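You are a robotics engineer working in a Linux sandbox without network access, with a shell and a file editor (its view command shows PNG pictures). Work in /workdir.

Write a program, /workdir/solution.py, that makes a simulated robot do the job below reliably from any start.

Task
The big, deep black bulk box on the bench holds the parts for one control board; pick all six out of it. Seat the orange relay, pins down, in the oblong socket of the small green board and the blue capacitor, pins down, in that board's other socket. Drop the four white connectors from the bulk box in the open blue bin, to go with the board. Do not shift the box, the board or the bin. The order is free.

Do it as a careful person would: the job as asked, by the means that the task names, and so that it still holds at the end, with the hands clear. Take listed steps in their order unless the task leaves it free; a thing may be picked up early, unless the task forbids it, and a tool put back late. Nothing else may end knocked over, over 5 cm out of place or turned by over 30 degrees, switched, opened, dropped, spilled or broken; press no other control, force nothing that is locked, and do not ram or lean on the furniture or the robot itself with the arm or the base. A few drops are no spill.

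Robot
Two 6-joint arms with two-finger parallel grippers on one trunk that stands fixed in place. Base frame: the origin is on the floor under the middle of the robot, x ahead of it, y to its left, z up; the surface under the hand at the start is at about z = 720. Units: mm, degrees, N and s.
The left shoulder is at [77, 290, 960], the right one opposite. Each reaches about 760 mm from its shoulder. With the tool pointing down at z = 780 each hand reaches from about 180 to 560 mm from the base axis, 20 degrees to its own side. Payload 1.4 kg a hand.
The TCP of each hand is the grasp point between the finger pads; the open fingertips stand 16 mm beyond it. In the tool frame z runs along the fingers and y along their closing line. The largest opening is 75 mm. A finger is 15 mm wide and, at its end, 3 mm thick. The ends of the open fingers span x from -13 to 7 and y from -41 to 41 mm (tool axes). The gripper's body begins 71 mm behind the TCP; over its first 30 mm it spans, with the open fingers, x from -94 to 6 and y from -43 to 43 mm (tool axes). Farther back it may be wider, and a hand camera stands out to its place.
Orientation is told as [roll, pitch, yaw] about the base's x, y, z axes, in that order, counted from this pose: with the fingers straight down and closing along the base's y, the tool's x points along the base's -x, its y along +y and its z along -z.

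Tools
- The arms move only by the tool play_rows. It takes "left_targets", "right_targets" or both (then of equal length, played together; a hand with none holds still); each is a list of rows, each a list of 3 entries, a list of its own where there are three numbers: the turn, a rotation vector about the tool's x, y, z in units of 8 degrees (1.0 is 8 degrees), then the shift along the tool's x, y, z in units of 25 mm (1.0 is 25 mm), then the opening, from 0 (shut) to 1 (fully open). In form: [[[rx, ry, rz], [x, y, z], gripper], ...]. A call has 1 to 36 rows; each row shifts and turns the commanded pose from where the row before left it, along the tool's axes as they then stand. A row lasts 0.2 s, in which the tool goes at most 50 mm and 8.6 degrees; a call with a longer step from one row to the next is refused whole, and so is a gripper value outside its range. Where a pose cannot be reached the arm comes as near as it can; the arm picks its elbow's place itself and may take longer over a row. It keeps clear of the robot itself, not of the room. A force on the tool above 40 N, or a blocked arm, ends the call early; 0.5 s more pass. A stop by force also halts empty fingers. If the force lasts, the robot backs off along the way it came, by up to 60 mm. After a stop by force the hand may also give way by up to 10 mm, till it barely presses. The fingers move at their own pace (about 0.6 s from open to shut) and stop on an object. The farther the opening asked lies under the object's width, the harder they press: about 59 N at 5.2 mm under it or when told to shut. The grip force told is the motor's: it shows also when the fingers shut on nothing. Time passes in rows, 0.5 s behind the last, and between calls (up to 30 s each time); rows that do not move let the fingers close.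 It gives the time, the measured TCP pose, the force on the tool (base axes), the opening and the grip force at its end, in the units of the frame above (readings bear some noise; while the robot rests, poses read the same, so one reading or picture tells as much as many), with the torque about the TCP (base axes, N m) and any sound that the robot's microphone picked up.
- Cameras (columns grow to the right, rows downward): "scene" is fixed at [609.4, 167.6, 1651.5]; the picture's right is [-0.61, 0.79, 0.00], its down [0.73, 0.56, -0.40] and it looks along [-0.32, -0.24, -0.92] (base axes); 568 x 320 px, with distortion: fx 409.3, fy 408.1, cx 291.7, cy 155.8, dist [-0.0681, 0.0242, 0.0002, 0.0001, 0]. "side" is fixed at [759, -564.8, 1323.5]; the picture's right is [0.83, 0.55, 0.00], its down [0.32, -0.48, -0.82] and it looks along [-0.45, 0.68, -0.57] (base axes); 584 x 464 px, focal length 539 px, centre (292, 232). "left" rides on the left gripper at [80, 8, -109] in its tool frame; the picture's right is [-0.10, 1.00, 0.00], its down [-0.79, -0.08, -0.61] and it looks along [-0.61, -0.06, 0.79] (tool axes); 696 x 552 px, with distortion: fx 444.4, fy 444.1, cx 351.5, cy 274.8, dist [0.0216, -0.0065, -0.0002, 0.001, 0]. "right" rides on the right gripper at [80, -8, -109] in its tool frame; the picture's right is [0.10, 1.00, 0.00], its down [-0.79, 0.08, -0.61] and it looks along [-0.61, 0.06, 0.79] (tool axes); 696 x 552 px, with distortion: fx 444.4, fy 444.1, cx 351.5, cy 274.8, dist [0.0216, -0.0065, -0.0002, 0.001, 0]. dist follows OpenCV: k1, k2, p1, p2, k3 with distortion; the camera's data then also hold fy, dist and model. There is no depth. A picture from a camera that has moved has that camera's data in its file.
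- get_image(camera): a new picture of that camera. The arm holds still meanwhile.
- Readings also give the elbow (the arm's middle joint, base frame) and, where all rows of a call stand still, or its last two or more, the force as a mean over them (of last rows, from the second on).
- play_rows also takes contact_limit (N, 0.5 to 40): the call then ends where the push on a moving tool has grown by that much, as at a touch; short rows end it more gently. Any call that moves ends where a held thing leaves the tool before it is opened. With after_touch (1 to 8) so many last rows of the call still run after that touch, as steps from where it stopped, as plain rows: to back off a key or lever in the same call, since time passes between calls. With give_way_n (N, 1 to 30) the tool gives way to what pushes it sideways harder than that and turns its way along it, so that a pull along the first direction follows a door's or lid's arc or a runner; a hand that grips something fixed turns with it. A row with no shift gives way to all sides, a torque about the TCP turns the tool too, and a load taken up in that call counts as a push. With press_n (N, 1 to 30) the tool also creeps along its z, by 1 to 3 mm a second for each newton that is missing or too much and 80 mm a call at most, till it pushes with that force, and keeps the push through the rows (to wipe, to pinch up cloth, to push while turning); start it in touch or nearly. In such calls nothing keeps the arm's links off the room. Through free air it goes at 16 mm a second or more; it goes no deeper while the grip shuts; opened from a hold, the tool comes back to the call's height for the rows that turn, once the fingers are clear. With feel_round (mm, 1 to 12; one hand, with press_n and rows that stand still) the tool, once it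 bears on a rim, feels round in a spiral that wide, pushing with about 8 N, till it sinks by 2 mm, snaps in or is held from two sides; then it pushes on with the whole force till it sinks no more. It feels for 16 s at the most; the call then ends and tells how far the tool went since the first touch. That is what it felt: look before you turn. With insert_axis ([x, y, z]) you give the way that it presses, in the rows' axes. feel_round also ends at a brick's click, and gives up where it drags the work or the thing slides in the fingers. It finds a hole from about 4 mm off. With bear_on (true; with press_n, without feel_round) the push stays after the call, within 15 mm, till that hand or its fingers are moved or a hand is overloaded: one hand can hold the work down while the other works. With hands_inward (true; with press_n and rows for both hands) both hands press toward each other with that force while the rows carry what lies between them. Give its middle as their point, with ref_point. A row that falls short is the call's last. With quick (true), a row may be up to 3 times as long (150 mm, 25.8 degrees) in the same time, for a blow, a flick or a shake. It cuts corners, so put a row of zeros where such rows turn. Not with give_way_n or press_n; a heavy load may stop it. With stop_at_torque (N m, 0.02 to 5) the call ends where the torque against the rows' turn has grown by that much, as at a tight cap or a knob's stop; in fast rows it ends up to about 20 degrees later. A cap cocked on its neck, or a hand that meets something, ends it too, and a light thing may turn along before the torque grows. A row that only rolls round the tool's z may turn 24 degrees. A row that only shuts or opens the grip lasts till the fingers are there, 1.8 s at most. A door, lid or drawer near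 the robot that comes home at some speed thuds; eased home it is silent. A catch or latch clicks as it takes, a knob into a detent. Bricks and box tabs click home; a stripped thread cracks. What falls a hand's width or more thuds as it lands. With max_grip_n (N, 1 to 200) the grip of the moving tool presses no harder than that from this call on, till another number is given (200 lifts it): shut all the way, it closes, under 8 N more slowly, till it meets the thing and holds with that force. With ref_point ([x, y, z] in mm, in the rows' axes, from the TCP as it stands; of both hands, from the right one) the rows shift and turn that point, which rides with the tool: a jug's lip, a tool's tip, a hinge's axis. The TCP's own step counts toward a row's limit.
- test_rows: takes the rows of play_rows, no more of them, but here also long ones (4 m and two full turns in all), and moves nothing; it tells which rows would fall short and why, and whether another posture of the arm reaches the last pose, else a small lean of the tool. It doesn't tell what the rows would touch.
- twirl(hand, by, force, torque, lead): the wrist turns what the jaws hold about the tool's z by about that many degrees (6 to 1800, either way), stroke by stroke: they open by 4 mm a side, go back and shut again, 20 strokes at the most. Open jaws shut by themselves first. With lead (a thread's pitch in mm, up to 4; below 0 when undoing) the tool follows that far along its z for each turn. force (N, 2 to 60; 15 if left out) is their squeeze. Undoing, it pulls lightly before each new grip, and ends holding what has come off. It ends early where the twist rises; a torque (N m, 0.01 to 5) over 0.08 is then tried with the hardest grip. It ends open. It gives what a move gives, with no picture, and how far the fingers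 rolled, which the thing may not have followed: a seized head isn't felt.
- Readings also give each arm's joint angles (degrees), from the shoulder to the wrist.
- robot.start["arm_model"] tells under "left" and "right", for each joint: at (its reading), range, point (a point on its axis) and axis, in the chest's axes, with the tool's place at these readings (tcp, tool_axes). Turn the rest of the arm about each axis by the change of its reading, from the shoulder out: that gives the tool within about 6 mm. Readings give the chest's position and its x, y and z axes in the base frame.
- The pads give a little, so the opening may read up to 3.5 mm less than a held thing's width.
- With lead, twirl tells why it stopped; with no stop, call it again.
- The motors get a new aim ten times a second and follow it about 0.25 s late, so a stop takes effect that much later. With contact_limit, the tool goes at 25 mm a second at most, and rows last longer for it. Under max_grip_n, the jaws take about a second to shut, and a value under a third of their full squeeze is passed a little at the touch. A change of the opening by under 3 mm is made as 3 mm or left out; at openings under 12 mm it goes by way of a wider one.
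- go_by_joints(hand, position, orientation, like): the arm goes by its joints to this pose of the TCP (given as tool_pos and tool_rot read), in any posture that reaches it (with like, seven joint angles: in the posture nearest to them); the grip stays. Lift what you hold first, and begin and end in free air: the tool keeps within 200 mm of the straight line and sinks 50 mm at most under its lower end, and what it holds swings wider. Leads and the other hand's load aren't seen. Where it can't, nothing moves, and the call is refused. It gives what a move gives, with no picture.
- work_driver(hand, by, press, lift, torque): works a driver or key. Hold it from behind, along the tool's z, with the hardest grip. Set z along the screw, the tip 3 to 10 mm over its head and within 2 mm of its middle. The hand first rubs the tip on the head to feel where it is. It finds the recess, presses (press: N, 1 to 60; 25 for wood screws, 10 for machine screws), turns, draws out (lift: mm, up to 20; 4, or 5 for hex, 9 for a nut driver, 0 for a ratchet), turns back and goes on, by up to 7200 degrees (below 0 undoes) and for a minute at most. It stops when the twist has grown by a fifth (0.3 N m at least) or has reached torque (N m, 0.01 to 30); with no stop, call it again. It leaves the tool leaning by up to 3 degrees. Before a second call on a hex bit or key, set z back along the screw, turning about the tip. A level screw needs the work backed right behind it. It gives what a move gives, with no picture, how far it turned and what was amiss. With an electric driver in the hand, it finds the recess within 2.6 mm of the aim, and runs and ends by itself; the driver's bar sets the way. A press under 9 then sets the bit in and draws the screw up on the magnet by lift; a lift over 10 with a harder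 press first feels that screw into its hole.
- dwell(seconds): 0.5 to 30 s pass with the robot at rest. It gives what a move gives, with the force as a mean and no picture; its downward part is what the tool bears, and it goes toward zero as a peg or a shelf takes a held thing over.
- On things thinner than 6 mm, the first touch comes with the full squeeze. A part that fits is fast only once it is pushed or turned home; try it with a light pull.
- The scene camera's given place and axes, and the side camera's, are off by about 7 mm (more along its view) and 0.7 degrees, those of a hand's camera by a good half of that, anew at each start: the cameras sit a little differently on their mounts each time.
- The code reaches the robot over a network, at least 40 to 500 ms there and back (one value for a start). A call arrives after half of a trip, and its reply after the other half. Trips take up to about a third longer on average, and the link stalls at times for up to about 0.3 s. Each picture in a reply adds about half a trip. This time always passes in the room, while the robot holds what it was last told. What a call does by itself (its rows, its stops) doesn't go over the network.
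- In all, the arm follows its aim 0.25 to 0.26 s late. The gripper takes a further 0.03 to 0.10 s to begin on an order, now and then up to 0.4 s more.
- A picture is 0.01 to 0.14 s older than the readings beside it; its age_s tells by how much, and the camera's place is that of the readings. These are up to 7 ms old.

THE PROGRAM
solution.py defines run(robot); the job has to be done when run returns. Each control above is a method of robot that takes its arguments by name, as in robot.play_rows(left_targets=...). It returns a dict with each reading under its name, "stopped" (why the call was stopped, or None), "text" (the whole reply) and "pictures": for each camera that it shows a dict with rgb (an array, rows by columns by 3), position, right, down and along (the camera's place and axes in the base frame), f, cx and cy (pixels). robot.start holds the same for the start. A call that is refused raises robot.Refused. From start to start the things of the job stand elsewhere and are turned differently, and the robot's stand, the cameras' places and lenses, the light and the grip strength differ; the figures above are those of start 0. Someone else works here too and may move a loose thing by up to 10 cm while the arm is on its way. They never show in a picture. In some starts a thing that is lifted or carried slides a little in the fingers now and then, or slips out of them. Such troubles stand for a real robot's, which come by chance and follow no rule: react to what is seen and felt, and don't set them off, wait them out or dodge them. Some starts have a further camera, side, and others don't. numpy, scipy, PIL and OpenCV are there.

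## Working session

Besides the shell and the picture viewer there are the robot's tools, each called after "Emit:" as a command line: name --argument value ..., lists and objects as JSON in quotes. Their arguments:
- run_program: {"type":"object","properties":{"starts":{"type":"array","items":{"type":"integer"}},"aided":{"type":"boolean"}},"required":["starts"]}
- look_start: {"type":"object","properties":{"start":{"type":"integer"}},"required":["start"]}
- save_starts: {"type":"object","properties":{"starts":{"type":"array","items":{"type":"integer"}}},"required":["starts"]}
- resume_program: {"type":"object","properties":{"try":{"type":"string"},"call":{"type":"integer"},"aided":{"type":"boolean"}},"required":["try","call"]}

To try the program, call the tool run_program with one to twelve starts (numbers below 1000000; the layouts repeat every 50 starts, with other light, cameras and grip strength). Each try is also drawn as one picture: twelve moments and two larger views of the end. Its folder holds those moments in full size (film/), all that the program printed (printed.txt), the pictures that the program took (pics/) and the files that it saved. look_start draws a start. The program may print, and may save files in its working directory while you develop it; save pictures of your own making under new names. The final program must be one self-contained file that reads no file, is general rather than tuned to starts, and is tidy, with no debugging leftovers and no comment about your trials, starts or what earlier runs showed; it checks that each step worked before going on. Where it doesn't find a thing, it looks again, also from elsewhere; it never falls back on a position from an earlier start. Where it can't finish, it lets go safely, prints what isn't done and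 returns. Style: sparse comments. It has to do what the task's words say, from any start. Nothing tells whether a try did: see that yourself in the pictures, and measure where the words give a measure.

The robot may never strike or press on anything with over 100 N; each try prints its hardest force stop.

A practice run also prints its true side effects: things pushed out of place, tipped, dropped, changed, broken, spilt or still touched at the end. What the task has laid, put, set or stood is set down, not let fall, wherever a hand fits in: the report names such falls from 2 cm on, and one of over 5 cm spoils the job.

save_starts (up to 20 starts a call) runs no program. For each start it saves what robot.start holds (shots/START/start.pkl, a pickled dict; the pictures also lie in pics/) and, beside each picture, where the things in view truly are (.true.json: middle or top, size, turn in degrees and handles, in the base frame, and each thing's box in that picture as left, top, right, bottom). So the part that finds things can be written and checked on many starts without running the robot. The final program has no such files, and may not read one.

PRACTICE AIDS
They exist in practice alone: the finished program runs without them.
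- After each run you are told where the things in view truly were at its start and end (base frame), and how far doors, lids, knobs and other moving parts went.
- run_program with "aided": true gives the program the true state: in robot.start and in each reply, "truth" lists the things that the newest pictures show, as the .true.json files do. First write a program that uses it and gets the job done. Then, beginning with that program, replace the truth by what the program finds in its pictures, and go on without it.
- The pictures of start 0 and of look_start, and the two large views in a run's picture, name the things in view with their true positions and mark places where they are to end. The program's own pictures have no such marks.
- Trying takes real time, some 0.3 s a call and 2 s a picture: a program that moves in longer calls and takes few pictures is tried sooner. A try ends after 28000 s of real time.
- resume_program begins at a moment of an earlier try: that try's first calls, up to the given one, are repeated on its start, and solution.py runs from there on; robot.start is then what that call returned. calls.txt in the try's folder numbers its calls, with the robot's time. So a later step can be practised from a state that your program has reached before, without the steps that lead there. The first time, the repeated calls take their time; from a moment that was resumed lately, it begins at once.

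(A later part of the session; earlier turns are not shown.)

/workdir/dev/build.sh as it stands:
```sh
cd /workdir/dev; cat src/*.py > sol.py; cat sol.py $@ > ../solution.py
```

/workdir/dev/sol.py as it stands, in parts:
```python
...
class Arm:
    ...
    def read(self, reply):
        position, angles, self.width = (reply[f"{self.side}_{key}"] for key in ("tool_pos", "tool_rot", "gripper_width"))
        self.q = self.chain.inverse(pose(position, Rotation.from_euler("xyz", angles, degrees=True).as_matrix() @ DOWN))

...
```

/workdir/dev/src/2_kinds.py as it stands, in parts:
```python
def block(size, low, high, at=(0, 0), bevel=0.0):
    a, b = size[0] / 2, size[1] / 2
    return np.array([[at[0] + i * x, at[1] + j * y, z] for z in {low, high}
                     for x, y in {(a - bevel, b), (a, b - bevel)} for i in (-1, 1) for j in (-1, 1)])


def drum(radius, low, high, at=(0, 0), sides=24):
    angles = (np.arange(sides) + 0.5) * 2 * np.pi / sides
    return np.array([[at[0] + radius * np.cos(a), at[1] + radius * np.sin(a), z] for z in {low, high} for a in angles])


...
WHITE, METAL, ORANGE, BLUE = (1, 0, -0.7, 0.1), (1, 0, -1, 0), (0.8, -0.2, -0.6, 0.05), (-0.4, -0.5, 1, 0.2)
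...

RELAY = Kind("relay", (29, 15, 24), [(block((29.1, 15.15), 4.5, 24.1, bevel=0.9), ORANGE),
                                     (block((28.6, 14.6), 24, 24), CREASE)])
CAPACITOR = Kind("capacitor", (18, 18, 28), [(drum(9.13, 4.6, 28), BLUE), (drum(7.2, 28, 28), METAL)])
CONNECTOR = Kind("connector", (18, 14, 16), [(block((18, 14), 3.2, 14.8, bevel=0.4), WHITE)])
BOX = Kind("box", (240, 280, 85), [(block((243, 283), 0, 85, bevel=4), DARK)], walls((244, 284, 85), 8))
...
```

```bash
cd /workdir/dev; cat src/4_chain.py src/5_scene.py src/6_arm.py
```

```text
class Chain:
    """Kinematics of one arm: a swivel, three parallel joints and a two-joint wrist."""

    def __init__(self, model, chest):
        live = [j for j, a in enumerate(model["axis"]) if norm(a) > 0.5]
        self.at, self.range, self.axis, self.point = (
            np.array(model[key], float)[live] for key in ("at", "range", "axis", "point"))
        self.axis /= norm(self.axis, axis=1, keepdims=True)
        self.point += chest
        self.tool = pose(model["tcp"] + chest, turn(turn_of(np.array(model["tool_axes"]).T)))
        along = np.linalg.lstsq(np.c_[self.axis[4], -self.axis[5]], self.point[5] - self.point[4], rcond=None)[0]
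        self.wrist = self.point[4] + along[0] * self.axis[4]

    def links(self, q):
        T, out = np.eye(4), []
        for axis, point, angle in zip(self.axis, self.point, q - self.at):
            R = turn(axis * angle)
            T = T @ pose(point - R @ point, R)
            out.append(T)
        return out

    def forward(self, q):
        return self.links(q)[-1] @ self.tool

    def inverse(self, T):
        """Joint angles for a tool pose, or None if it lies beyond the arm's length."""
        (a1, n, _, _, a5, a6), (p1, p2, p3, p4, _, _) = self.axis, self.point
        move = T @ inv(self.tool)
        wrist = apply(move, self.wrist)
        t1 = angle_about(a1, self.wrist - p1, wrist - p1)
        R, wrist = turn(-t1 * a1) @ move[:3, :3], p1 + turn(-t1 * a1) @ (wrist - p1)
        now = angle_about(a5, n, a6)
        t5 = np.sign(now) * np.degrees(np.arccos(np.clip(n @ R @ a6, -1, 1))) - now
        bend = angle_about(n, turn(t5 * a5) @ a6, R @ a6)
        t6 = angle_about(a6, a5, turn(-t5 * a5) @ turn(-bend * n) @ R @ a5)
        span = wrist - turn(bend * n) @ (self.wrist - p4) - p2
        upper, fore = p3 - p2, p4 - p3
        cos = (span @ span - upper @ upper - fore @ fore) / (2 * norm(upper) * norm(fore))
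        if abs(cos) > 1:
            return None
        now = angle_about(n, upper, fore)
        t3 = np.sign(now) * np.degrees(np.arccos(cos)) - now
        t2 = angle_about(n, upper + turn(t3 * n) @ fore, span)
        middle = self.range.mean(axis=1)
        return middle + wrap(self.at + [t1, t2, t3, bend - t2 - t3, t5, t6] - middle)


class Thing:
    """T is its pose while that is known; fresh tells that the newest picture showed it."""

    def __init__(self, kind, slot):
        self.kind, self.slot = kind, slot
        self.T, self.hint, self.fresh = None, None, False

    @property
    def middle(self):
        return apply(self.T, self.kind.middle)

    def covers(self, point, margin=0.0):
        return self.T is not None and (abs(apply(inv(self.T), point)[:2]) < self.kind.size[:2] / 2 + margin).all()

    def forget(self):
        if self.T is not None:
            self.T, self.hint, self.fresh = None, self.middle, False


def own_axes(T, sigmas):
    """Covariance of a nudge in T's own axes, from standard deviations along and about its parent's axes."""
    R = np.kron(np.eye(2), T[:3, :3])
    return R.T @ np.diag(np.square(sigmas)) @ R


class Scene:
    """What one arm knows: a Kalman filter over its reading errors, the bench's height and the things' poses."""

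    PLAY, OFFSET, SAG, TWIST, BENCH = np.r_[0:6], np.r_[6:12], np.r_[12:16], np.r_[16:19], 19
    SIGMAS = np.r_[0.8, 0.8, 0.8, 0.2, 0.2, 0.2, 1, 2.5, 2.5, 2.5, 1.5, 1.5, 0.4, 0.4, 0.8, 0.8, 0.25, 0.25, 0.25, 3]
    KINDS = [BOARD, RELAY, CAPACITOR] + [CONNECTOR] * 4 + [BOX, BIN]

    def __init__(self, chain, mount):
        self.chain, self.mount = chain, mount
        self.things = [Thing(kind, np.r_[20:26] + 6 * i) for i, kind in enumerate(self.KINDS)]
        self.board, *self.parts, self.box, self.bin = self.things
        self.P = np.diag(np.pad(self.SIGMAS, (0, 6 * len(self.things))) ** 2)
        self.x = np.zeros(len(self.P))
        self.x[self.SAG], self.x[self.BENCH] = (0.5, 0, 0.6, 1.2), 720

    @property
    def bench(self):
        return self.x[self.BENCH]

    def known(self, but=None):
        return [t for t in self.things if t.T is not None and t is not but]

    def errors(self, q, x):
        """By how much the joints truly stand off their readings q."""
        chain, links = self.chain, self.chain.links(q)
        weight_at = apply(links[-1] @ chain.tool, (-44, 0, -110))
        levers = [np.linalg.det([links[j][:3, :3] @ chain.axis[j], weight_at - apply(links[j], chain.point[j]), -Z])
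                  for j in range(1, 5)]
        return x[self.OFFSET] + np.r_[0, x[self.SAG] * levers / 100, 0]

    def tool(self, q, change=0.0):
        x = self.x + change
        return self.chain.forward(q + self.errors(q, x)) @ nudge(x[self.PLAY]) @ turned(x[self.TWIST], Z * TIP)

    def joints(self, T, rounds=3):
        """The readings at which the tool truly has the pose T, or None beyond the arm's length."""
        q = true = self.chain.inverse(T @ inv(nudge(self.x[self.PLAY]) @ turned(self.x[self.TWIST], Z * TIP)))
        for _ in range(0 if true is None else rounds):
            q = true - self.errors(q, self.x)
        return q

    def ground(self, point):
        """Height of the surface under a point."""
        if self.box.covers(point) or self.bin.covers(point):
            return self.bench + FLOOR
        return self.bench + (BOARD_TOP if self.board.covers(point) else 0)

    def loosen(self, slot, spread, keep=0.0):
        self.x[slot] *= keep
        self.P[slot] *= keep
        self.P[:, slot] *= keep
        self.P[np.ix_(slot, slot)] += (1 - keep ** 2) * spread

    def put(self, thing, T, shift=15.0, lift=0.3):
        thing.T = T
        self.loosen(thing.slot, own_axes(T, [shift, shift, lift, lift, lift, 10]))

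    def blocks(self, but=None, grown=0.0):
        """The solids of the known things, each as the transform into it and its half sizes."""
        return [(inv(t.T @ pose(middle)), half + grown) for t in self.known(but) for middle, half in t.kind.solids]


class Look:
    """One picture, which updates the scene: it follows the known things and finds the others on request."""

    GOOD = {BOARD: 0.6, BOX: 0.35, BIN: 0.35, RELAY: 0.7, CAPACITOR: 0.65, CONNECTOR: 0.65}

    def __init__(self, scene, view, q, travel, shields=()):
        self.scene, self.view, self.q, self.shields = scene, view, q, list(shields)
        scene.loosen(scene.PLAY, np.diag(scene.SIGMAS[:6] ** 2), 0.97 * np.exp(-travel / 40))
        tool = scene.tool(q)
        self.sways = [tool @ inv(scene.tool(q, 0.01 * unit)) for unit in np.eye(len(scene.x))[:scene.BENCH]]
        for thing in scene.known():
            thing.fresh = False
            self.follow(thing)

    @property
    def camera(self):
        return self.scene.tool(self.q) @ self.scene.mount

    def blocks(self, thing, near=None):
        """What may hide the thing, in camera axes; with near, only what lies close to the ray to that point."""
        camera = self.camera
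        blocks = [(into @ camera, half) for into, half in self.scene.blocks(thing, 0.7)] + self.shields
        if near is None:
            return blocks
        ray = np.linspace(0 * X, apply(inv(camera), near), 30)
        return [(into, half) for into, half in blocks if (abs(apply(into, ray)) < half + 30).all(axis=1).any()]

    def sensitivity(self, thing):
        """How the thing's pose before the camera depends on the filter's state, and its covariance."""
        H = np.zeros((6, len(self.scene.x)))
        H[:, :Scene.BENCH] = np.array([nudge_of(inv(thing.T) @ sway @ thing.T) for sway in self.sways]).T / 0.01
        H[:, thing.slot], H[:3, Scene.BENCH] = np.eye(6), thing.T[2, :3]
        blur = [3, 3, 3, 1, 1, 1] if thing.kind in (BOX, BIN) else [0.1] * 6
        return H, H @ self.scene.P @ H.T + np.diag(np.square(blur))

    def fit(self, thing, reach=0):
        guess, spread = inv(self.camera) @ thing.T, self.sensitivity(thing)[1]
        reach = reach or 4 + 2 * np.sqrt(np.trace(spread[:3, :3])) * self.view.K[0, 0] / max(guess[2, 3], 100)
        reaches = [r for r in (24, 12, 6, 4, 3, 2, 2) if r < 1.5 * reach]
        blocks = self.blocks(thing, thing.middle if thing.kind.small else None)
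        return Fit(self.view, thing.kind, guess, spread, reaches, blocks)

    def accept(self, thing, fit, extra=0.0):
        """Take a fit into the filter if it is good."""
        if fit.quality < self.GOOD[thing.kind] + extra or fit.surprise > 25:
            return False
        scene = self.scene
        H, spread = self.sensitivity(thing)
        PH = scene.P @ H.T
        change = PH @ np.linalg.solve(spread, fit.moved)
        scene.P -= PH @ fit.info @ inv(np.eye(6) + spread @ fit.info) @ PH.T
        scene.P = (scene.P + scene.P.T) / 2
        scene.x += change
        for other in scene.known():
            other.T = raised(other.T, change[scene.BENCH]) @ nudge(change[other.slot])
        thing.fresh = True
        return True

    def follow(self, thing):
        """Refine a known thing's pose, or forget it where it should show and does not."""
        fit = self.fit(thing)
        if fit.seen < (0.55 if thing.kind.small else 0.25) or self.accept(thing, fit):
            return
        if thing.kind in (BOX, BIN) and (fit.seen < 0.6 or fit.quality > 0.15):
            return
        self.scene.put(thing, thing.T, 5)
        if not self.accept(thing, self.fit(thing, 12)):
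            thing.forget()

    def find_large(self, thing):
        """Find the board, box or bin; where too little of it shows, only note its likely place."""
        scene = self.scene
        if thing.kind is BOARD:
            guess = guess_board(self.view, self.camera, scene.bench)
        else:
            guess = guess_container(self.view, self.camera, thing.kind, scene.bench, self.blocks(thing))
        scene.put(thing, guess, 30, 0.1)
        fit = self.fit(thing, 6 if thing.kind is BOARD else 12)
        if fit.seen < 0.55 or not self.accept(thing, fit, 0.1):
            thing.T = None
            if fit.quality > self.GOOD[thing.kind]:
                thing.hint = guess[:3, 3]

    def find_small(self, things, where):
        """Find parts of one kind at places that pass the test where."""
        scene, kind, camera = self.scene, things[0].kind, self.camera
        places = guess_small(self.view, camera, kind, scene.bench + FLOOR + 0.55 * kind.size[2], self.blocks(None))
        for ray in [apply(inv(camera), place) for place in places if where(place)][:len(things) + 3]:
            thing, fits, camera = things[0], [], self.camera
            for penalty, rests in zip((0, 0.08, 0.08), resting_poses(kind)):
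                eye, way = camera[:3, 3], camera[:3, :3] @ ray
                ground = scene.ground(eye + way)
                place = eye + way * (ground + apply(rests[0], kind.middle)[2] + 1 - eye[2]) / way[2]
                scene.put(thing, pose((*place[:2], ground)))
                level, blocks = self.sensitivity(thing)[1], self.blocks(thing, place)
                for rest in rests:
                    R = np.kron(np.eye(2), rest[:3, :3])
                    fit = Fit(self.view, kind, inv(camera) @ thing.T @ rest, R.T @ level @ R, (12, 6, 3, 2), blocks)
                    fits.append((fit.quality - penalty - 0.004 * fit.surprise, fit.T, thing.T @ rest))
            _, T, rest = max(fits, key=lambda f: f[0])
            T = camera @ T
            scene.put(thing, pose((*T[:2, 3], rest[2, 3]), turn(Z * turn_of(T @ inv(rest))[2]) @ rest[:3, :3]), 30)
            fit = self.fit(thing, 6)
            crowded = any(t.kind.small and norm(t.middle - thing.middle) < 12 for t in scene.known(thing))
            if fit.seen < 0.6 or crowded or not self.accept(thing, fit, 0.05):
                thing.T = None
            things = [t for t in things if t.T is None]
            if not things:
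                return


class Setback(Exception):
    """A step did not work out."""


class Arm:
    """Moves one arm along paths of joint readings, making up for the joints' friction and droop."""

    FRICTION = np.array([0.25, 0.65, 0.5, 0.3, 0.35, 0.42])
    REST = np.array([-10.0, 13, 94, 73, 90, 0])

    def __init__(self, robot, side):
        self.robot, self.side, start = robot, side, robot.start
        self.chain = Chain(start["arm_model"][side], np.array(start["chest position"], float))
        self.read(start)
        self.goal, self.aim, self.opening = self.q, self.chain.forward(self.q), OPEN
        self.lead, self.droop = np.zeros(6), np.zeros(6)

    def read(self, reply):
        position, angles, self.width = (reply[f"{self.side}_{key}"] for key in ("tool_pos", "tool_rot", "gripper_width"))
        self.q = self.chain.inverse(pose(position, Rotation.from_euler("xyz", angles, degrees=True).as_matrix() @ DOWN))

    def rows_to(self, T):
        rows = []
        while True:
            step = nudge_of(inv(self.aim) @ T)
            parts = np.ceil(max(norm(step[:3]) / 48, norm(step[3:]) / 8.2, 1))
            rows.append([(step[3:] / parts / 8).tolist(), (step[:3] / parts / 25).tolist(), self.opening / OPEN])
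            self.aim = self.aim @ nudge(step / parts)
            if parts == 1:
                return rows

    def play(self, path, learn=0.7):
        """Follow the path; learn is the share of the last stop's error that is taken as droop on the way."""
        rows, correction = [], learn * (self.goal - self.q) / len(path)
        for q in path:
            self.lead = np.clip(self.lead + 5 * (q - self.goal), -self.FRICTION, self.FRICTION)
            self.goal, self.droop = q, self.droop + correction
            rows += self.rows_to(self.chain.forward(q + self.droop + self.lead))
        rows += self.rows_to(self.aim)
        for first in range(0, len(rows), 36):
            reply = self.robot.play_rows(**{f"{self.side}_targets": rows[first:first + 36]})
            self.read(reply)
            if reply["stopped"]:
                self.goal, self.aim, self.lead, self.droop = self.q, self.chain.forward(self.q), 0 * self.q, 0 * self.q
                raise Setback(reply["stopped"])

    def grip(self, opening):
        self.opening = float(min(opening, OPEN))
        self.play([self.goal] * 3, learn=0)


def eased(count):
    return (1 - np.cos(np.linspace(0, np.pi, int(count) + 1)[1:, None])) / 2
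```

```bash
cd /workdir/dev; cat src/7_plan.py; cat src/9_job.py; cat dbg.py; cat lg.sh
```

```text
@functools.lru_cache
def gripper_points(opening):
    """Points along the gripper's edges, and the room to keep around each."""
    finger = [[(x, y + opening / 2, z) for x, y in ((a, 0), (a, thick), (b, thick), (b, 0))]
              for z, a, b, thick in [*FINGER_SECTIONS[:3], (-27, -87, 6, 14), (-55, -87, 6, 25)]]
    body = [[(-94, -y, z), (-94, y, z), (6, y, z), (6, -y, z)] for z, y in ((-71, 45), (-100, 60), (-190, 45))]
    camera = [[(x, -y, -122 - z), (x, y, -122 - z), (x, y, z - 122), (x, -y, z - 122)]
              for x, y, z in ((6, 15, 8), (76, 15, 8), (76, 28, 20), (116, 28, 20))]
    lines = []
    for rings in (np.array(finger), np.array(finger) * [1, -1, 1], np.array(body), np.array(camera)):
        pairs = np.concatenate([np.stack([rings, np.roll(rings, 1, axis=1)], 2), np.stack([rings[1:], rings[:-1]], 2)])
        lines += [np.linspace(a, b, int(norm(a - b) / (6 + norm(a + b) / 20)) + 2) for a, b in pairs.reshape(-1, 2, 3)]
    points = np.unique(np.concatenate(lines).round(1), axis=0)
    return points, np.minimum(1 + 0.08 * norm(points - PINCH, axis=1), 8)


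def tip_height(tool):
    return apply(tool, block((12, 20), TIP, TIP))[:, 2].min()


def grasps(kind, T):
    """The ways to pinch a resting part: the tool's pose, and the part's width between the pads."""
    if kind is not CAPACITOR:
        sides = [(s * T[:3, i], kind.size[i]) for i in (0, 1) for s in (-1, 1) if abs(T[2, i]) < 0.7]
    elif abs(T[2, 2]) < 0.7:
        sides = [(s * np.cross(Z, T[:3, 2]), kind.size[0]) for s in (-1, 1)]
    else:
        sides = [(turn(Z * yaw) @ X, kind.size[0]) for yaw in range(0, 360, 15)]
    heights = apply(T, kind.corners)[:, 2]
    for across, width in sides:
        for lean in (0, 8, 16, 24, 34, 45, -10, -22):
            R = turn(Z * angle_about(Z, Y, across)) @ turn(-Y * lean) @ DOWN
            tool = pose(apply(T, kind.middle), R) @ pose(-PINCH)
            yield raised(tool, max(heights.max() - 12.5, heights.min() + 4) - tip_height(tool)), width


class Planner:
    """Weighs tool poses by reach, room and sight. The tool goes to and from each straight from above."""

    def __init__(self, scene, but=None):
        self.scene = scene
        solids = [solid((2000, 2000), 0, scene.bench), solid((200, 900), 0, 905, (30, 0))]  # the bench, the robot's trunk
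        if scene.board.T is not None:  # furniture may stand beyond the board's end of the bench
            edge = apply(scene.board.T, BOARD.corners)[:, 1].min() - 30
            solids.append(solid((2000, 400), 0, scene.bench + 85, (0, min(edge, -280) - 200)))
        self.into, self.half = map(np.array, zip(*[(pose(-middle), half) for middle, half in solids], *scene.blocks(but)))

    def room(self, points):
        local = points @ self.into[:, :3, :3].transpose(0, 2, 1) + self.into[:, None, :3, 3]
        return norm((abs(local) - self.half[:, None]).clip(0), axis=2).min(axis=0)

    def strain(self, tool, bend=30):
        """A cost that grows towards the joints' limits and a stretched elbow."""
        q = self.scene.joints(tool, 1)
        if q is None:
            return np.inf
        spare = np.r_[q - self.scene.chain.range[:, 0] - 4, self.scene.chain.range[:, 1] - q - 4, q[2] - bend]
        return np.exp(-spare / 5).sum() if spare.min() > 0 else np.inf

    def above(self, tool):
        return raised(tool, max(self.scene.bench + CARRY - tool[2, 3], 0))

    def cost(self, tool, opening):
        cost = self.strain(tool) + 10 * (1 + tool[2, 2])
        if cost == np.inf:
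            return cost
        points, margins = gripper_points(opening)
        room = (self.room(apply(tool, points)) - margins).min()
        if room < 0:
            return np.inf
        hidden = self.room(apply(tool, np.linspace(self.scene.mount[:3, 3], PINCH, 40)[:30])).min() < 5
        return cost + np.exp(-room / 3) + 2 * hidden + self.strain(self.above(tool), 18)

    def cheapest(self, options, opening, limit=np.inf):
        """The best of the tool poses, each given with a cost of its own, and its whole cost."""
        best = None
        for extra, tool in sorted(options, key=lambda o: o[0] + 10 * o[1][2, 2]):
            if extra + 10 * (1 + tool[2, 2]) >= limit - 0.2:
                break
            cost = extra + self.cost(tool, opening)
            if cost < limit:
                best, limit = tool, cost
        return best, np.inf if best is None else limit

    def transfer(self, kind, T, releases, limit=np.inf):
        """The best grasp of a part at T, in the part's axes, for one of the releases that suit that hold."""
        best = None
        costs = [(self.cost(tool, width + GAP), tool, width) for tool, width in grasps(kind, T)]
        for cost, tool, width in sorted(costs, key=lambda c: c[0]):
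            if cost < limit:
                cost += self.cheapest(releases(inv(tool) @ T), width + GAP, limit - cost)[1]
                if cost < limit:
                    best, limit = (inv(T) @ tool, width), cost
        return best, np.inf if best is None else limit


class Job:
    def __init__(self, robot):
        self.robot = robot
        self.hands = [Hand(robot, side) for side in ("right", "left")]
        self.to_do = [RELAY, CAPACITOR] + [CONNECTOR] * 4

    def use(self, hand):
        """Clear the other arm out of this one's way."""
        for other in self.hands:
            if other is not hand and norm(other.goal - other.REST) > 1:
                other.travel(other.REST)

    def fetch(self, hand, kind, releases, limit=np.inf):
        """Pick the part of this kind that is easiest to bring to one of the releases, if any is easy enough."""
        best = None
        for part in hand.loose_parts(kind):
            plan, cost = Planner(hand.scene, part).transfer(kind, part.T, releases, limit)
            if plan:
                best, limit = (part, *plan), cost
        print(hand.side, kind.name, f'cost {limit:.1f}' if best else 'no plan')
        if best:
            hand.pick(*best)
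        return bool(best)

    def seat(self, kind, attempt):
        hand, helper = self.hands
        self.use(hand)
        hand.find(hand.scene.board, hand.scene.box)
        if self.fetch(hand, kind, functools.partial(hand.seats, kind), 4.5 + 2 * attempt):
            hand.insert()
            return True
        self.use(helper)
        helper.find(helper.scene.box)
        stands = functools.partial(helper.stands, kind, hand.chain.point[0])
        if self.fetch(helper, kind, stands):
            helper.put_into(helper.scene.box, stands)

    def drop(self):
        for hand in self.hands[::-1]:
            self.use(hand)
            hand.find(hand.scene.box, hand.scene.bin)
            if self.fetch(hand, CONNECTOR, hand.drops):
                hand.put_into(hand.scene.bin, hand.drops)
                return True

    def work(self):
        for kind in list(self.to_do):
            for attempt in range(3):
                try:
                    if self.drop() if kind is CONNECTOR else self.seat(kind, attempt):
                        self.to_do.remove(kind)
                        break
                except Setback as setback:
                    print("Setback:", setback)
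                    for hand in self.hands:
                        hand.withdraw()
                        if hand.held:
                            return
                        if norm(hand.goal - hand.REST) > 1:
                            hand.look()
        hand = self.hands[1]
        hand.survey(hand.scene.bin.middle)
        self.use(None)


def run(robot):
    Job(robot).work()


# ---- development logging ----
import pickle as _pk, time as _tm, builtins as _b
np.set_printoptions(precision=1, suppress=True, sign=' ', floatmode='fixed', linewidth=220)
_LOG = open('log.txt', 'w'); _PICS = []; _D = []; _N = [0, 0.0]
def print(*a):
    _b.print(f'[{_N[0]} {_N[1]:.0f}s]', *a, file=_LOG, flush=True)
    if not str(a[0]).startswith(' '): _b.print(f'[{_N[0]}]', *a)
def _wrap(cls, name):
    def deco(f):
        old = getattr(cls, name); setattr(cls, name, lambda self, *a, **k: f(old, self, *a, **k))
    return deco
@_wrap(Look, 'fit')
def _(old, self, thing, reach=0):
    f = old(self, thing, reach)
    if f.seen > 0.2: _D.append(f"{thing.kind.name[:3]}{'*' if reach else ''}:{f.quality*100:.0f}/{f.seen*100:.0f}/{f.surprise:.0f}")
    return f
_LAST = [None]
def _flush():
    if _LAST[0]:
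        h, lk, pic, w = _LAST[0]; _LAST[0] = None
        items = [(t.kind.name, inv(lk.camera) @ t.T, t.fresh) for t in h.scene.known()]
        if h.held: items.append((h.held.kind.name, inv(h.scene.mount) @ h.hold, True))
        _PICS.append(dict(side=h.side, call=_N[0], pic={**pic, 'rgb': cv2.imencode('.png', np.asarray(pic['rgb']))[1]}, width=w, items=items, camera=lk.camera, mount=h.scene.mount, x=h.scene.x.copy()))
        print(f'   look#{len(_PICS)-1} {h.side[0]}', h.scene.tool(lk.q)[:3, 3], *_D); _D.clear()
@_wrap(Hand, 'take_in')
def _(old, self, picture):
    _flush(); h0 = self.hold
    lk = old(self, picture); _LAST[0] = (self, lk, picture, self.width)
    if self.held:
        f = Fit(lk.view, self.held.kind, inv(self.scene.mount) @ self.hold, np.eye(6) * 1e-6, (2,))
        _D.append(f'hold {f.quality*100:.0f}/{f.seen*100:.0f} w{self.width} {apply(self.hold, self.held.kind.middle)} d{np.r_[(self.hold-h0)[:3,3],turn_of(self.hold@inv(h0))]}')
    return lk
@_wrap(Arm, 'play')
def _(old, self, path, *a, **k):
    _flush(); old(self, path, *a, **k)
    print('      move', self.side[0], len(path), 'err', (self.chain.forward(self.q) - self.chain.forward(self.goal))[:3, 3], 'dq', (self.q - self.goal) * 10, 'droop', self.droop, 'F', _N[2])
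class _R:
    def __init__(s, r): s.r = r; s.start = r.start; s.Refused = r.Refused
    def __getattr__(s, n):
        def f(**k):
            o = getattr(s.r, n)(**k); _N[0] += 1; _N[1] = o.get('time', _N[1])
            if n == 'play_rows':
                _N[2:] = [o[('left' if 'left_targets' in k else 'right') + '_ft_force']]
                snd = [l for l in o['text'].splitlines() if 'sound' in l or 'thud' in l]
                if o['stopped'] or snd: print('REPLY', o['stopped'], snd)
            return o
        return f
_run = run
def run(robot):
    t = _tm.time()
    try: _run(_R(robot))
    finally:
        _flush(); _pk.dump(_PICS, open('log.pkl', 'wb')); print(f'real {_tm.time()-t:.0f} cpu {_tm.process_time():.0f} sim {_N[1]:.0f} pics {len(_PICS)}')
# lg.sh run from to [grep]
awk -v a=$2 -v b=$3 '{n=substr($1,2)+0; if(n>=a&&n<=b)print}' /workdir/runs/$1/log.txt | grep -E "${4:-.}" | sed 's/ droop \[[^]]*\]//; s/ dq \[[^]]*\]//' | tr -s ' ' | cut -c1-230
```

```bash
cd /workdir/dev; cat src/8_hand.py; cat v.py
```

```text
class Hand(Arm):
    """An arm with its camera: finds, picks and places parts. hold is the held part's pose in tool axes."""

    def __init__(self, robot, side):
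        super().__init__(robot, side)
        self.held, self.hold, self.looked_from = None, None, self.q
        first = robot.start["pictures"][side]
        self.told_mount = inv(self.aim) @ told_pose(first)
        self.play(self.q + eased(10) * (self.REST - self.q))
        self.scene = Scene(self.chain, find_mount([View(first), View(self.picture())], self.told_mount))
        look = self.take_in(first)
        for thing in (self.scene.board, self.scene.box, self.scene.bin):
            look.find_large(thing)

    @property
    def tool(self):
        return self.scene.tool(self.q)

    def picture(self):
        return self.robot.get_image(camera=self.side)["pictures"][self.side]

    def look(self):
        look = self.take_in(self.picture())
        self.q = look.q
        return look

    def take_in(self, picture):
        view, q = View(picture), self.chain.inverse(told_pose(picture) @ inv(self.told_mount))
        view.mask_gripper(self.scene.mount, self.width)
        travel, self.looked_from, shields = norm(q - self.looked_from), q, []
        if self.held:
            self.check_hold(view)
            shields = [(inv(self.hold @ pose(self.held.kind.middle)) @ self.scene.mount, self.held.kind.size / 2 + 0.7)]
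        return Look(self.scene, view, q, travel, shields)

    def check_hold(self, view):
        """Notice a part that has left the fingers, and follow one that has slid in them."""
        kind, mount = self.held.kind, self.scene.mount
        if self.width < EMPTY:
            raise Setback(f"the {kind.name} slipped out")
        kept, slid = (Fit(view, kind, inv(mount) @ self.hold, own_axes(self.hold, sigmas), reaches) for sigmas, reaches in (
            ((0.1, 0.1, 0.1, 0.1, 0.2, 0.1), (3, 2, 2)), ((4, 0.5, 3, 1, 8, 1), (24, 12, 6, 4, 3, 2, 2))))
        self.hold = mount @ (slid if slid.quality > kept.quality + 0.08 else kept).T

    def solve(self, tool):
        q = self.scene.joints(tool)
        if q is None:
            raise Setback("a pose is out of reach")
        return q

    def line(self, tool, pace=15):
        start = self.scene.tool(self.goal)
        step = nudge_of(inv(start) @ tool)
        self.play([self.solve(start @ nudge(s)) for s in step * eased(4 + max(norm(step[:3]) / pace, norm(step[3:]) / 3))])

    def rise(self):
        tool = self.scene.tool(self.goal)
        if tool[2, 3] < self.scene.bench + CARRY - 8:
            self.line(Planner(self.scene).above(tool))

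    def travel(self, q):
        """Go to these joint angles by a way that stays over all things."""
        self.rise()
        planner = Planner(self.scene)
        path = self.goal + eased(4 + (abs(q - self.goal) / (4, 4, 5, 6, 6, 7)).max()) * (q - self.goal)
        lifted = [self.scene.joints(planner.above(self.scene.tool(p))) for p in path]
        self.play([p if high is None else high for p, high in zip(path, lifted)])

    def run_up(self, tool, learn=0.5):
        """Come to a pose with each joint's friction taken up the way that it turns in a descent."""
        q, high = self.solve(tool), self.solve(raised(tool, 8))
        back = high - 2.5 * self.FRICTION * np.sign(q - high + 0.1)
        self.play([*(self.goal + eased(2) * (back - self.goal)), back, *np.linspace(back, q, 7)[1:]], learn)

    def survey(self, point, swing=0):
        """Look at a point from high up, turned by swing about the upright through it."""
        planner, sight = Planner(self.scene), self.scene.mount[:3, 3] + 360 * turn(-20 * Y) @ Z
        heading = turn(Z * (angle_about(Z, X, point - self.chain.point[0]) + swing))
        tools = [pose(point, heading @ turn(-Y * lean) @ DOWN) @ pose(-sight) for lean in range(-20, 50, 5)]
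        tool = planner.cheapest([(0, planner.above(T)) for T in tools], OPEN)[0]
        if tool is not None:
            self.rise()
            self.opening = self.opening if self.held else OPEN
            self.travel(self.solve(tool))
        return self.look()

    def viewpoints(self, thing):
        """Where to look for a thing: at any hint of it, into the box, and all over the bench."""
        scene, base = self.scene, np.append(self.chain.point[0, :2], self.scene.bench)
        places = [(scene.box.T[:3, 3], swing) for swing in (0, 60, -60) if thing.kind.small and scene.box.T is not None]
        places += [(base + turn(-Z * np.sign(base[1]) * angle) @ X * reach, 0) for reach in (330, 560) for angle in (45, 10)]
        for place in places:
            for swing in (0, 40, -40):
                hint, thing.hint = thing.hint, None
                if hint is not None:
                    yield hint, swing
            yield place

    def find(self, *things):
        """Make sure that the board, the box or the bin is known."""
        for thing in things:
            viewpoints = self.viewpoints(thing)
            while thing.T is None:
                viewpoint = next(viewpoints, None)
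                if viewpoint is None:
                    raise Setback(f"the {thing.kind.name} is not to be found")
                self.survey(*viewpoint).find_large(thing)

    def spot_parts(self, look, anywhere=False):
        scene = self.scene
        for kind in (RELAY, CAPACITOR, CONNECTOR):
            missing = [t for t in scene.parts if t.kind is kind and t.T is None and t is not self.held]
            if missing:
                look.find_small(missing, lambda p: anywhere or scene.box.covers(p, -8))

    def loose_parts(self, kind):
        """The known parts of a kind outside the bin; looks for them if there are none."""
        parts = [t for t in self.scene.parts if t.kind is kind]
        viewpoints = self.viewpoints(max(parts, key=lambda t: t.hint is not None))
        while True:
            loose = [t for t in parts if t.T is not None and not (kind is CONNECTOR and self.scene.bin.covers(t.middle))]
            if loose:
                return loose
            viewpoint = next(viewpoints, None)
            if viewpoint is None:
                raise Setback(f"no {kind.name} is to be found")
            self.spot_parts(self.survey(*viewpoint))

    def pick(self, part, grasp, width):
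        planned, sightings = part.T, 0

        def target(height):
            nonlocal sightings
            self.spot_parts(self.look())
            if part.T is None or norm(apply(part.T, part.kind.corners) - apply(planned, part.kind.corners), axis=1).max() > 12:
                raise Setback(f"the {part.kind.name} is not where it was")
            sightings += part.fresh
            return raised(part.T @ grasp, height)

        self.travel(self.solve(Planner(self.scene).above(planned @ grasp)))
        self.line(target(55))
        self.opening = width + GAP
        self.line(target(22))
        for attempt in range(4):
            hover = target(22)
            if attempt or norm((hover - self.tool)[:2, 3]) > 1.5:
                self.run_up(hover)
            if sightings < 2:
                raise Setback(f"the {part.kind.name} is hidden")
            self.line(part.T @ grasp, 6)
            miss = apply(self.tool, PINCH) - apply(target(0), PINCH)
            if norm(miss[:2]) < 3 and abs(miss[2]) < 2.5:
                return self.close_on(part, width)
            self.line(raised(part.T @ grasp, 22))
        raise Setback(f"the fingers miss the {part.kind.name}")

    def close_on(self, part, width):
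        """Shut the fingers, which draw the part to their middle and square to their pads."""
        hold = inv(self.tool) @ part.T
        self.grip(0)
        if not -5 < self.width - width < 2:
            raise Setback(f"the fingers do not hold the {part.kind.name}")
        across = hold[1, :3] * (1, 1, 0) if part.kind is CAPACITOR else hold[1, :3].round()
        hold = turned(np.degrees(np.cross(hold[:3, :3] @ across, Y)), PINCH) @ hold
        self.held, self.hold = part, pose(-Y * apply(hold, part.kind.middle)) @ hold
        part.forget()
        self.line(raised(self.scene.tool(self.goal), 15), 6)
        self.look()

    def let_go(self):
        part, self.held = self.held, None
        T = self.tool @ self.hold
        self.scene.put(part, raised(T, self.scene.ground(T[:3, 3]) - apply(T, part.kind.corners)[:, 2].min()), 2, 1)
        self.grip(self.width + GAP + 2)
        self.line(raised(self.scene.tool(self.goal), 30), 8)
        self.look()

    def seats(self, kind, hold):
        socket = self.scene.board.T @ SOCKETS[kind]
        return [(0, socket @ pose(R=turn(Z * yaw)) @ inv(hold)) for yaw in range(0, 360, 180 if kind is RELAY else 20)]

    def carry_over(self, thing, releases):
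        """Bring the held part over its best release at a thing; gives its pose there in the thing's axes."""
        for _ in range(4):
            self.find(thing)
            planner, planned = Planner(self.scene), thing.T
            tool = planner.cheapest(releases(self.hold), round(self.width) + GAP)[0]
            if tool is None:
                break
            self.travel(self.solve(planner.above(tool)))
            self.look()
            if thing.T is not None and norm(nudge_of(inv(planned) @ thing.T)) < 10:
                return inv(planned) @ tool @ self.hold
        raise Setback(f"there is no way to the {thing.kind.name}")

    def insert(self):
        part, board = self.held, self.scene.board
        seat = self.carry_over(board, functools.partial(self.seats, part.kind))

        def target(height):
            return raised(board.T @ seat @ inv(self.hold), height)

        def misfit():
            self.look()
            if not board.fresh:
                raise Setback("the board is not where it was")
            error = nudge_of(inv(board.T @ seat) @ self.tool @ self.hold)
            print('   misfit', error)
            return error

        self.line(target(45))
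        misfit()
        self.line(target(RIM + 12))
        misfit()
        for _ in range(5):
            for attempt in range(10):
                self.run_up(target(RIM + 2.5), 0.7 if attempt == 1 else 0.35)
                if norm((self.tool - target(0))[:2, 3]) < 0.8 and norm(misfit()[:2]) < 0.5 + 0.04 * attempt:
                    break
            self.line(target(-2), 3)
            error = misfit()
            if error[2] < 2:
                return self.let_go()
            self.line(target(RIM + 10), 6)
        raise Setback(f"the {part.kind.name} does not enter its socket")

    def drops(self, hold):
        """Tool poses that hold a connector just over the bin's floor, away from those that lie there."""
        scene, base = self.scene, self.chain.point[0]
        spots = apply(scene.bin.T, [(x, y, FLOOR) for x in range(-70, 71, 28) for y in (-40, -13, 13, 40)])
        spots = [p for p in spots if all(norm((t.middle - p)[:2]) > 24 for t in scene.known() if t.kind.small)]
        for spot in sorted(spots, key=lambda p: norm(p - base))[:10]:
            heading = turn(Z * angle_about(Z, X, spot - base))
            for lean, spin in itertools.product((0, 12, 24, 36, 48), (0, -45, 45, -90, 90)):
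                tool = pose(spot, heading @ turn(-Y * lean) @ turn(Z * spin) @ DOWN) @ pose(-apply(hold, CONNECTOR.middle))
                lowest = min(tip_height(tool), apply(tool @ hold, CONNECTOR.corners)[:, 2].min())
                for fall in (4, 14, 30):
                    yield fall / 6, raised(tool, spot[2] + fall - lowest)

    def stands(self, kind, near, hold):
        """Tool poses that stand a part on a free spot of the box's floor, the nearer to a point the better."""
        scene = self.scene
        for spot in apply(scene.box.T, [(x, y, FLOOR) for x in range(-50, 51, 25) for y in range(-69, 70, 23)]):
            if all(norm((t.middle - spot)[:2]) > 36 for t in scene.known() if t.kind.small and t.kind is not kind):
                for yaw in range(0, 360, 30):
                    yield max(norm((spot - near)[:2]) - 430, 0) / 20, pose(spot, turn(Z * yaw)) @ inv(hold)

    def put_into(self, container, releases):
        place = self.carry_over(container, releases)
        place = container.T @ place
        for height in (25, 0):
            self.line(raised(place @ inv(self.hold), height), 8)
            self.look()
        self.let_go()

    def withdraw(self):
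        """After a setback: open the fingers unless they hold a part, and rise."""
        if self.held and self.width < EMPTY:
            self.held.hint, self.held = np.append(self.tool[:2, 3], self.scene.bench), None
        if not self.held and self.opening < 25:
            self.grip(max(self.width + 10, 25))
        self.rise()


from t5 import *
KN={k.name:k for k in (RELAY,CAPACITOR,CONNECTOR,BOX,BIN,BOARD)}
def loadrun(r): 
    L=pickle.load(open(f'/workdir/runs/{r}/log.pkl','rb'))
    return L
def view_of(e):
    v=View({**e['pic'],'rgb':cv2.imdecode(e['pic']['rgb'],-1)});v.mask_gripper(e['mount'],e['width']);return v
if __name__=='__main__':
    # v.py scale cols [crop] run:idx,idx ...
    sc,cols=float(sys.argv[1]),int(sys.argv[2]);ims=[];roi=None;plain=False
    for a in sys.argv[3:]:
        if a=='plain': plain=True;continue
        if ':' not in a: roi=int(a);continue
        r,ii=a.split(':');L=loadrun(r)
        for i in ii.split(','):
            e=L[int(i)];v=view_of(e)
            im=draw(v,[] if plain else [(KN[n],T) for n,T,f in e['items']],sc,roi and (v.project(apply(inv(e['mount']),(0,0,22))),roi),.8)
            cv2.putText(im,f"{r[-7:]}#{i}",(3,12),0,.45,(255,255,0),1);ims.append(im if roi else im[:int(len(im)*.85)])
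    save('/tmp/a.png',montage(ims,cols))
```

View /workdir/start0/pics/000_side.png

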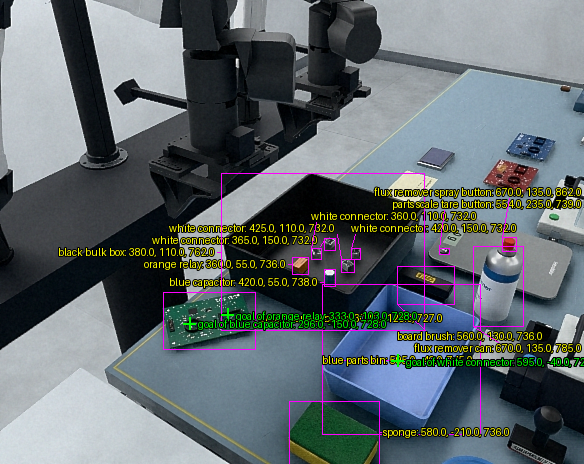

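```bash
cd /workdir; ls runs | head -80; cat dev/t5.py | head -80; cat dev/common.py; ls shots | head -60
```

```text
003_start1
004_start1
004_start2
005_start2
006_start2
007_start1
007_start18
007_start9
008_start1
009_start18
009_start2
009_start3
009_start4
010_start18
010_start2
from t4 import *
NM={'relay':'orange relay','capacitor':'blue capacitor','connector':'white connector','box':'black bulk box','bin':'blue parts bin','board':'green control board'}
def truths(sc,s):
    d,th=load(s);out=[];used=[]
    for t in sc.things:
        c=[x for x in th if x['name']==NM[t.kind.name] and x not in used][0];used.append(c)
        out.append(pose((*c['centre'][:2],c['foot_top_z'][0]),turn(Z*c['yaw'])))
    return out
def draw(view,items,s=1,roi=None,gamma=1):
    im=(255*(view.rgb.clip(0,255)/255)**gamma).astype(np.uint8)
    o=np.zeros(2)
    if roi is not None:
        c,r=roi;o=np.round(c).astype(int)-r;im=cv2.warpAffine(im,np.float32([[1,0,-o[0]],[0,1,-o[1]]]),(2*r,2*r))
    im=cv2.resize(im,None,fx=s,fy=s,interpolation=cv2.INTER_CUBIC)
    for kind,T in items:
        P,_,_=outline(view,T,kind.shapes)
        if len(P):
          for u in (view.project(apply(T,P))-o+.5)*s-.5:
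            if abs(u).max()<1e4: cv2.circle(im,tuple(np.round(u).astype(int)),int(s>1.9),(255,0,0),-1)
    return im
if __name__=='__main__':
  out={}
  for s in (1,9,18):
    st,L=pickle.load(open(f'../runs/007_start{s}/log.pkl','rb'));L=[(h,75,st['pictures'][h]) for h in('right','left')]+L[:-1]
    arms={h:mk(st,h,[l[2] for l in L if l[0]==h][:3]) for h in('left','right')}
    sc=Scene();TT=truths(sc,s)
    of=Look.follow
    def fol(self,t):
        if t.kind in(BOX,BIN): return
        f=self.fit(t);DBG.append((t,'follow',f))
        if f.seen>.6 and f.quality>self.GOOD[t.kind] and f.surprise<40: self.accept(t,f)
    Look.follow=fol
    for t,T in zip(sc.things,TT): sc.put(t,T,.4,.05); sc.P[t.slot[5],t.slot[5]]=4
    sc.P[6,6]=.01
    # bootstrap
    for i in (0,3,4,31,30):
        h,w,p=L[i];Look.follow=lambda a,b:0
        lk=look(sc,arms[h],p,w);Look.follow=fol
        g=guess_large(lk.view,lk.camera,BOARD,720)
        f=Fit(lk.view,BOARD,inv(lk.camera)@g,np.diag([20,20,20,5,5,5.])**2,(6,3,2,2))
        if f.quality>.7:
            f.moved=nudge_of(inv(inv(lk.camera)@sc.board.T)@f.T);f.info/=30;lk.accept(sc.board,f)
    for rep in range(2):
      rec=[]
      for i,(h,w,p) in list(enumerate(L))[::2*rep-1]:
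        lk=look(sc,arms[h],p,w)
        rec.append((h,arms[h].q,lk.view,lk.camera,[(k,inv(lk.camera)@t.T,lk.blocks(t)) for k,t in enumerate(sc.things) if t.fresh]))
        d=dbg()
        if s==int(sys.argv[1]) and rep: print(i,h[0],d)
    print(sc.x[6:33],*[t.T[:3,3]-T[:3,3] for t,T in zip(sc.things,TT)])
    out[s]=(arms,sc,rec)
  pickle.dump(out,open('/tmp/t5.pkl','wb'))
  arms,sc,rec=out[9]
  save('/tmp/a.png',montage([draw(rec[i][2],[(t.kind,inv(rec[i][3])@t.T) for t in (sc.box,sc.bin)],1,gamma=.6) for i in (0,1,9,30)],2))
import json,pickle,glob,os,numpy as np,cv2
def load(s):
    d=pickle.load(open(f'/workdir/shots/{s}/start.pkl','rb'))
    th={}
    for f in glob.glob(f'/workdir/shots/{s}/pics/*.true.json'):
        for t in json.load(open(f))['things']:
            k=(t['name'],tuple(t.get('centre',t.get('top',[0]))))
            th[k]=t
    return d,list(th.values())
def montage(ims,cols,w=None):
    H=max(i.shape[0] for i in ims);W=max(i.shape[1] for i in ims)
    rows=(len(ims)+cols-1)//cols
    o=np.zeros((rows*H,cols*W,3),np.uint8)
    for k,i in enumerate(ims):
        if i.ndim==2: i=np.dstack([i]*3)
        o[k//cols*H:k//cols*H+i.shape[0],k%cols*W:k%cols*W+i.shape[1]]=i
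    return o
def save(n,rgb): cv2.imwrite(n,rgb[...,::-1])
0
1
10
11
12
13
14
15
16
17
18
19
2
20
21
22
23
24
25
26
27
28
29
3
30
31
32
33
34
35
36
37
38
39
4
5
6
7
8
9
```

```bash
cd /workdir/runs; for r in 009_start2 009_start3 009_start4 009_start18; do echo $r; grep -o "bin\*\?:[0-9/]*" $r/log.txt | tr '\n' ' ' | sed 's/bin://g'; echo; grep -o "box\*\?:[0-9/]*" $r/log.txt | tr '\n' ' '| sed 's/box://g'; echo; done; cd ../dev; cat t8.py | head -40
```

```text
009_start2
bin*:73/42/1 bin*:78/60/2 75/22/6 95/45/3 98/30/1 
box*:75/42/6 box*:93/42/1 box*:94/66/0 95/65/0 96/38/3 97/22/0 box*:93/61/1 83/41/30 88/42/2 95/60/1 
009_start3
bin*:76/72/9 55/47/6 94/21/2 49/43/4 87/24/5 bin*:71/42/11 bin*:81/65/2 72/25/16 71/24/3 95/34/9 87/40/16 42/32/2 87/40/8 50/30/6 47/29/3 91/31/5 67/43/7 49/34/4 79/41/11 70/30/14 99/28/3 73/43/9 53/31/4 71/44/5 75/72/12 
box*:77/52/5 box*:67/74/0 box*:83/66/0 71/66/2 93/30/4 69/34/4 61/26/1 71/24/2 81/38/1 28/24/10 93/40/4 76/69/6 98/22/3 84/62/7 92/26/3 64/32/5 68/31/3 91/29/2 
009_start4
bin*:66/76/9 bin*:47/58/4 64/30/3 91/22/5 79/27/5 93/25/0 70/28/1 66/31/2 13/21/3 12/21/2 28/44/4 13/56/8 2/50/0 5/60/1 bin*:4/70/3 bin*:70/70/2 73/34/3 60/40/4 58/25/14 30/38/2 57/31/3 91/51/8 73/43/5 25/65/2 41/57/3 76/50/5 77/46/2 52/48/1 83/42/2 77/73/18 
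box*:33/26/0 box*:97/41/1 box*:60/57/0 47/64/5 84/21/2 35/38/8 box*:80/60/5 74/66/5 100/30/13 100/30/8 91/24/5 48/32/13 89/42/8 100/34/1 
009_start18
bin*:10/32/0 bin*:26/29/2 bin*:63/70/8 96/36/5 97/40/2 85/22/2 85/34/1 
box*:75/38/0 box*:70/41/1 box*:69/57/0 59/62/14 89/32/13 84/25/7 box*:69/67/2 67/58/2 40/45/10 62/68/9 61/50/2 46/30/1 21/20/1 34/26/3 53/44/4 87/34/10 96/24/2 84/36/4 
from t5 import *
# global detection of large things on start pictures
import collections
R=collections.defaultdict(list)
for s in range(0,40,2):
    st,_=load(s)
    for h in('right','left'):
        a=mk(st,h,[st['pictures'][h]])
        for k in (1,8):
            sc=Scene();TT=truths(sc,s);lk=look(sc,a,st['pictures'][h]);t=sc.things[k]
            sc.box.T=TT[1] if k==8 else None;g=guess_container(lk.view,lk.camera,t.kind,720,lk.blocks(t));sc.put(t,g,30,.1);f=lk.fit(t,6 if k==0 else 12);lk.accept(t,f) if f.seen else 0
            e=nudge_of(inv(TT[k])@t.T)
            R[h,t.kind.name].append(f"{f.quality*100:.0f}/{f.seen*100:.0f}/{f.surprise:.0f}:{norm(e[:2]):.0f},{wrap(e[5],180):.0f}")
for k in R: print(k,' '.join(R[k]))
```

```bash
cd /workdir/runs; for r in 009_start3 009_start4 009_start18; do echo $r; grep -E "(bin|box)\*:[0-9]*/[5-9][0-9]/|bin:7[57]/7" $r/log.txt | cut -c1-200; done
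```

```text
009_start3
[2 3s]    look#0 r [ 301.9 -138.5 1015.7] boa*:95/100/1 box*:77/52/5 bin*:76/72/9
[4 8s]    look#1 l [ 309.3  134.2  958.2] boa*:21/100/1 box*:67/74/0
[6 16s]    look#2 r [ 363.5   38.8  942.7] bin:55/47/6 box*:83/66/0
[87 148s]    look#34 l [ 501.1   33.7  921.8] box:98/22/3 bin*:81/65/2
[194 341s]    look#77 l [ 510.7   32.1  923.8] bin:75/72/12
009_start4
[2 3s]    look#0 r [ 340.0 -217.0  994.3] boa*:97/66/2 box*:33/26/0 bin*:66/76/9
[4 8s]    look#1 l [ 313.9  119.9  966.8] boa*:20/93/7 box*:97/41/1 bin*:47/58/4
[6 16s]    look#2 r [259.3 -91.3 946.1] boa:99/21/6 bin:64/30/3 box*:60/57/0
[79 138s]    look#29 l [ 282.9   75.5  947.6] bin:70/28/1 box*:80/60/5
[106 184s]    look#41 l [606.3 -25.0 772.5] bin:5/60/1 bin*:4/70/3
[109 189s]    look#42 l [483.4 -22.9 942.7] con:18/100/7 con*:13/100/2 bin*:70/70/2
[184 316s]    look#73 l [430.4 -24.1 960.9] bin:77/73/18
009_start18
[6 16s]    look#2 r [ 352.7   89.5  913.8] box*:69/57/0
[116 210s]    look#40 l [ 355.7  171.4  959.5] box*:69/67/2
[167 298s]    look#62 l [ 551.6   54.9  910.5] bin*:63/70/8
```

```bash
cd /workdir/dev; python3 - <<'E'
import re
p='src/2_kinds.py';s=open(p).read()
s=s.replace("block((29.1, 15.15), 4.5, 24.1, bevel=0.9)","block((29.1, 15.1), 4.1, 23.9, bevel=0.9)").replace("block((28.6, 14.6), 24, 24)","block((28.8, 14.95), 24, 24)")
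s=s.replace("(drum(9.13, 4.6, 28), BLUE), (drum(7.2, 28, 28), METAL)","(drum(9.06, 4.2, 27.3), BLUE), (drum(7, 28.25, 28.25), METAL)").replace("3.2, 14.8, bevel","3, 14.5, bevel")
open(p,'w').write(s)
E
bash build.sh dbg.py; python3 v.py 1 3 009_start3:2,77 009_start4:2,73 009_start18:40,62
```

```text
(no output)
```

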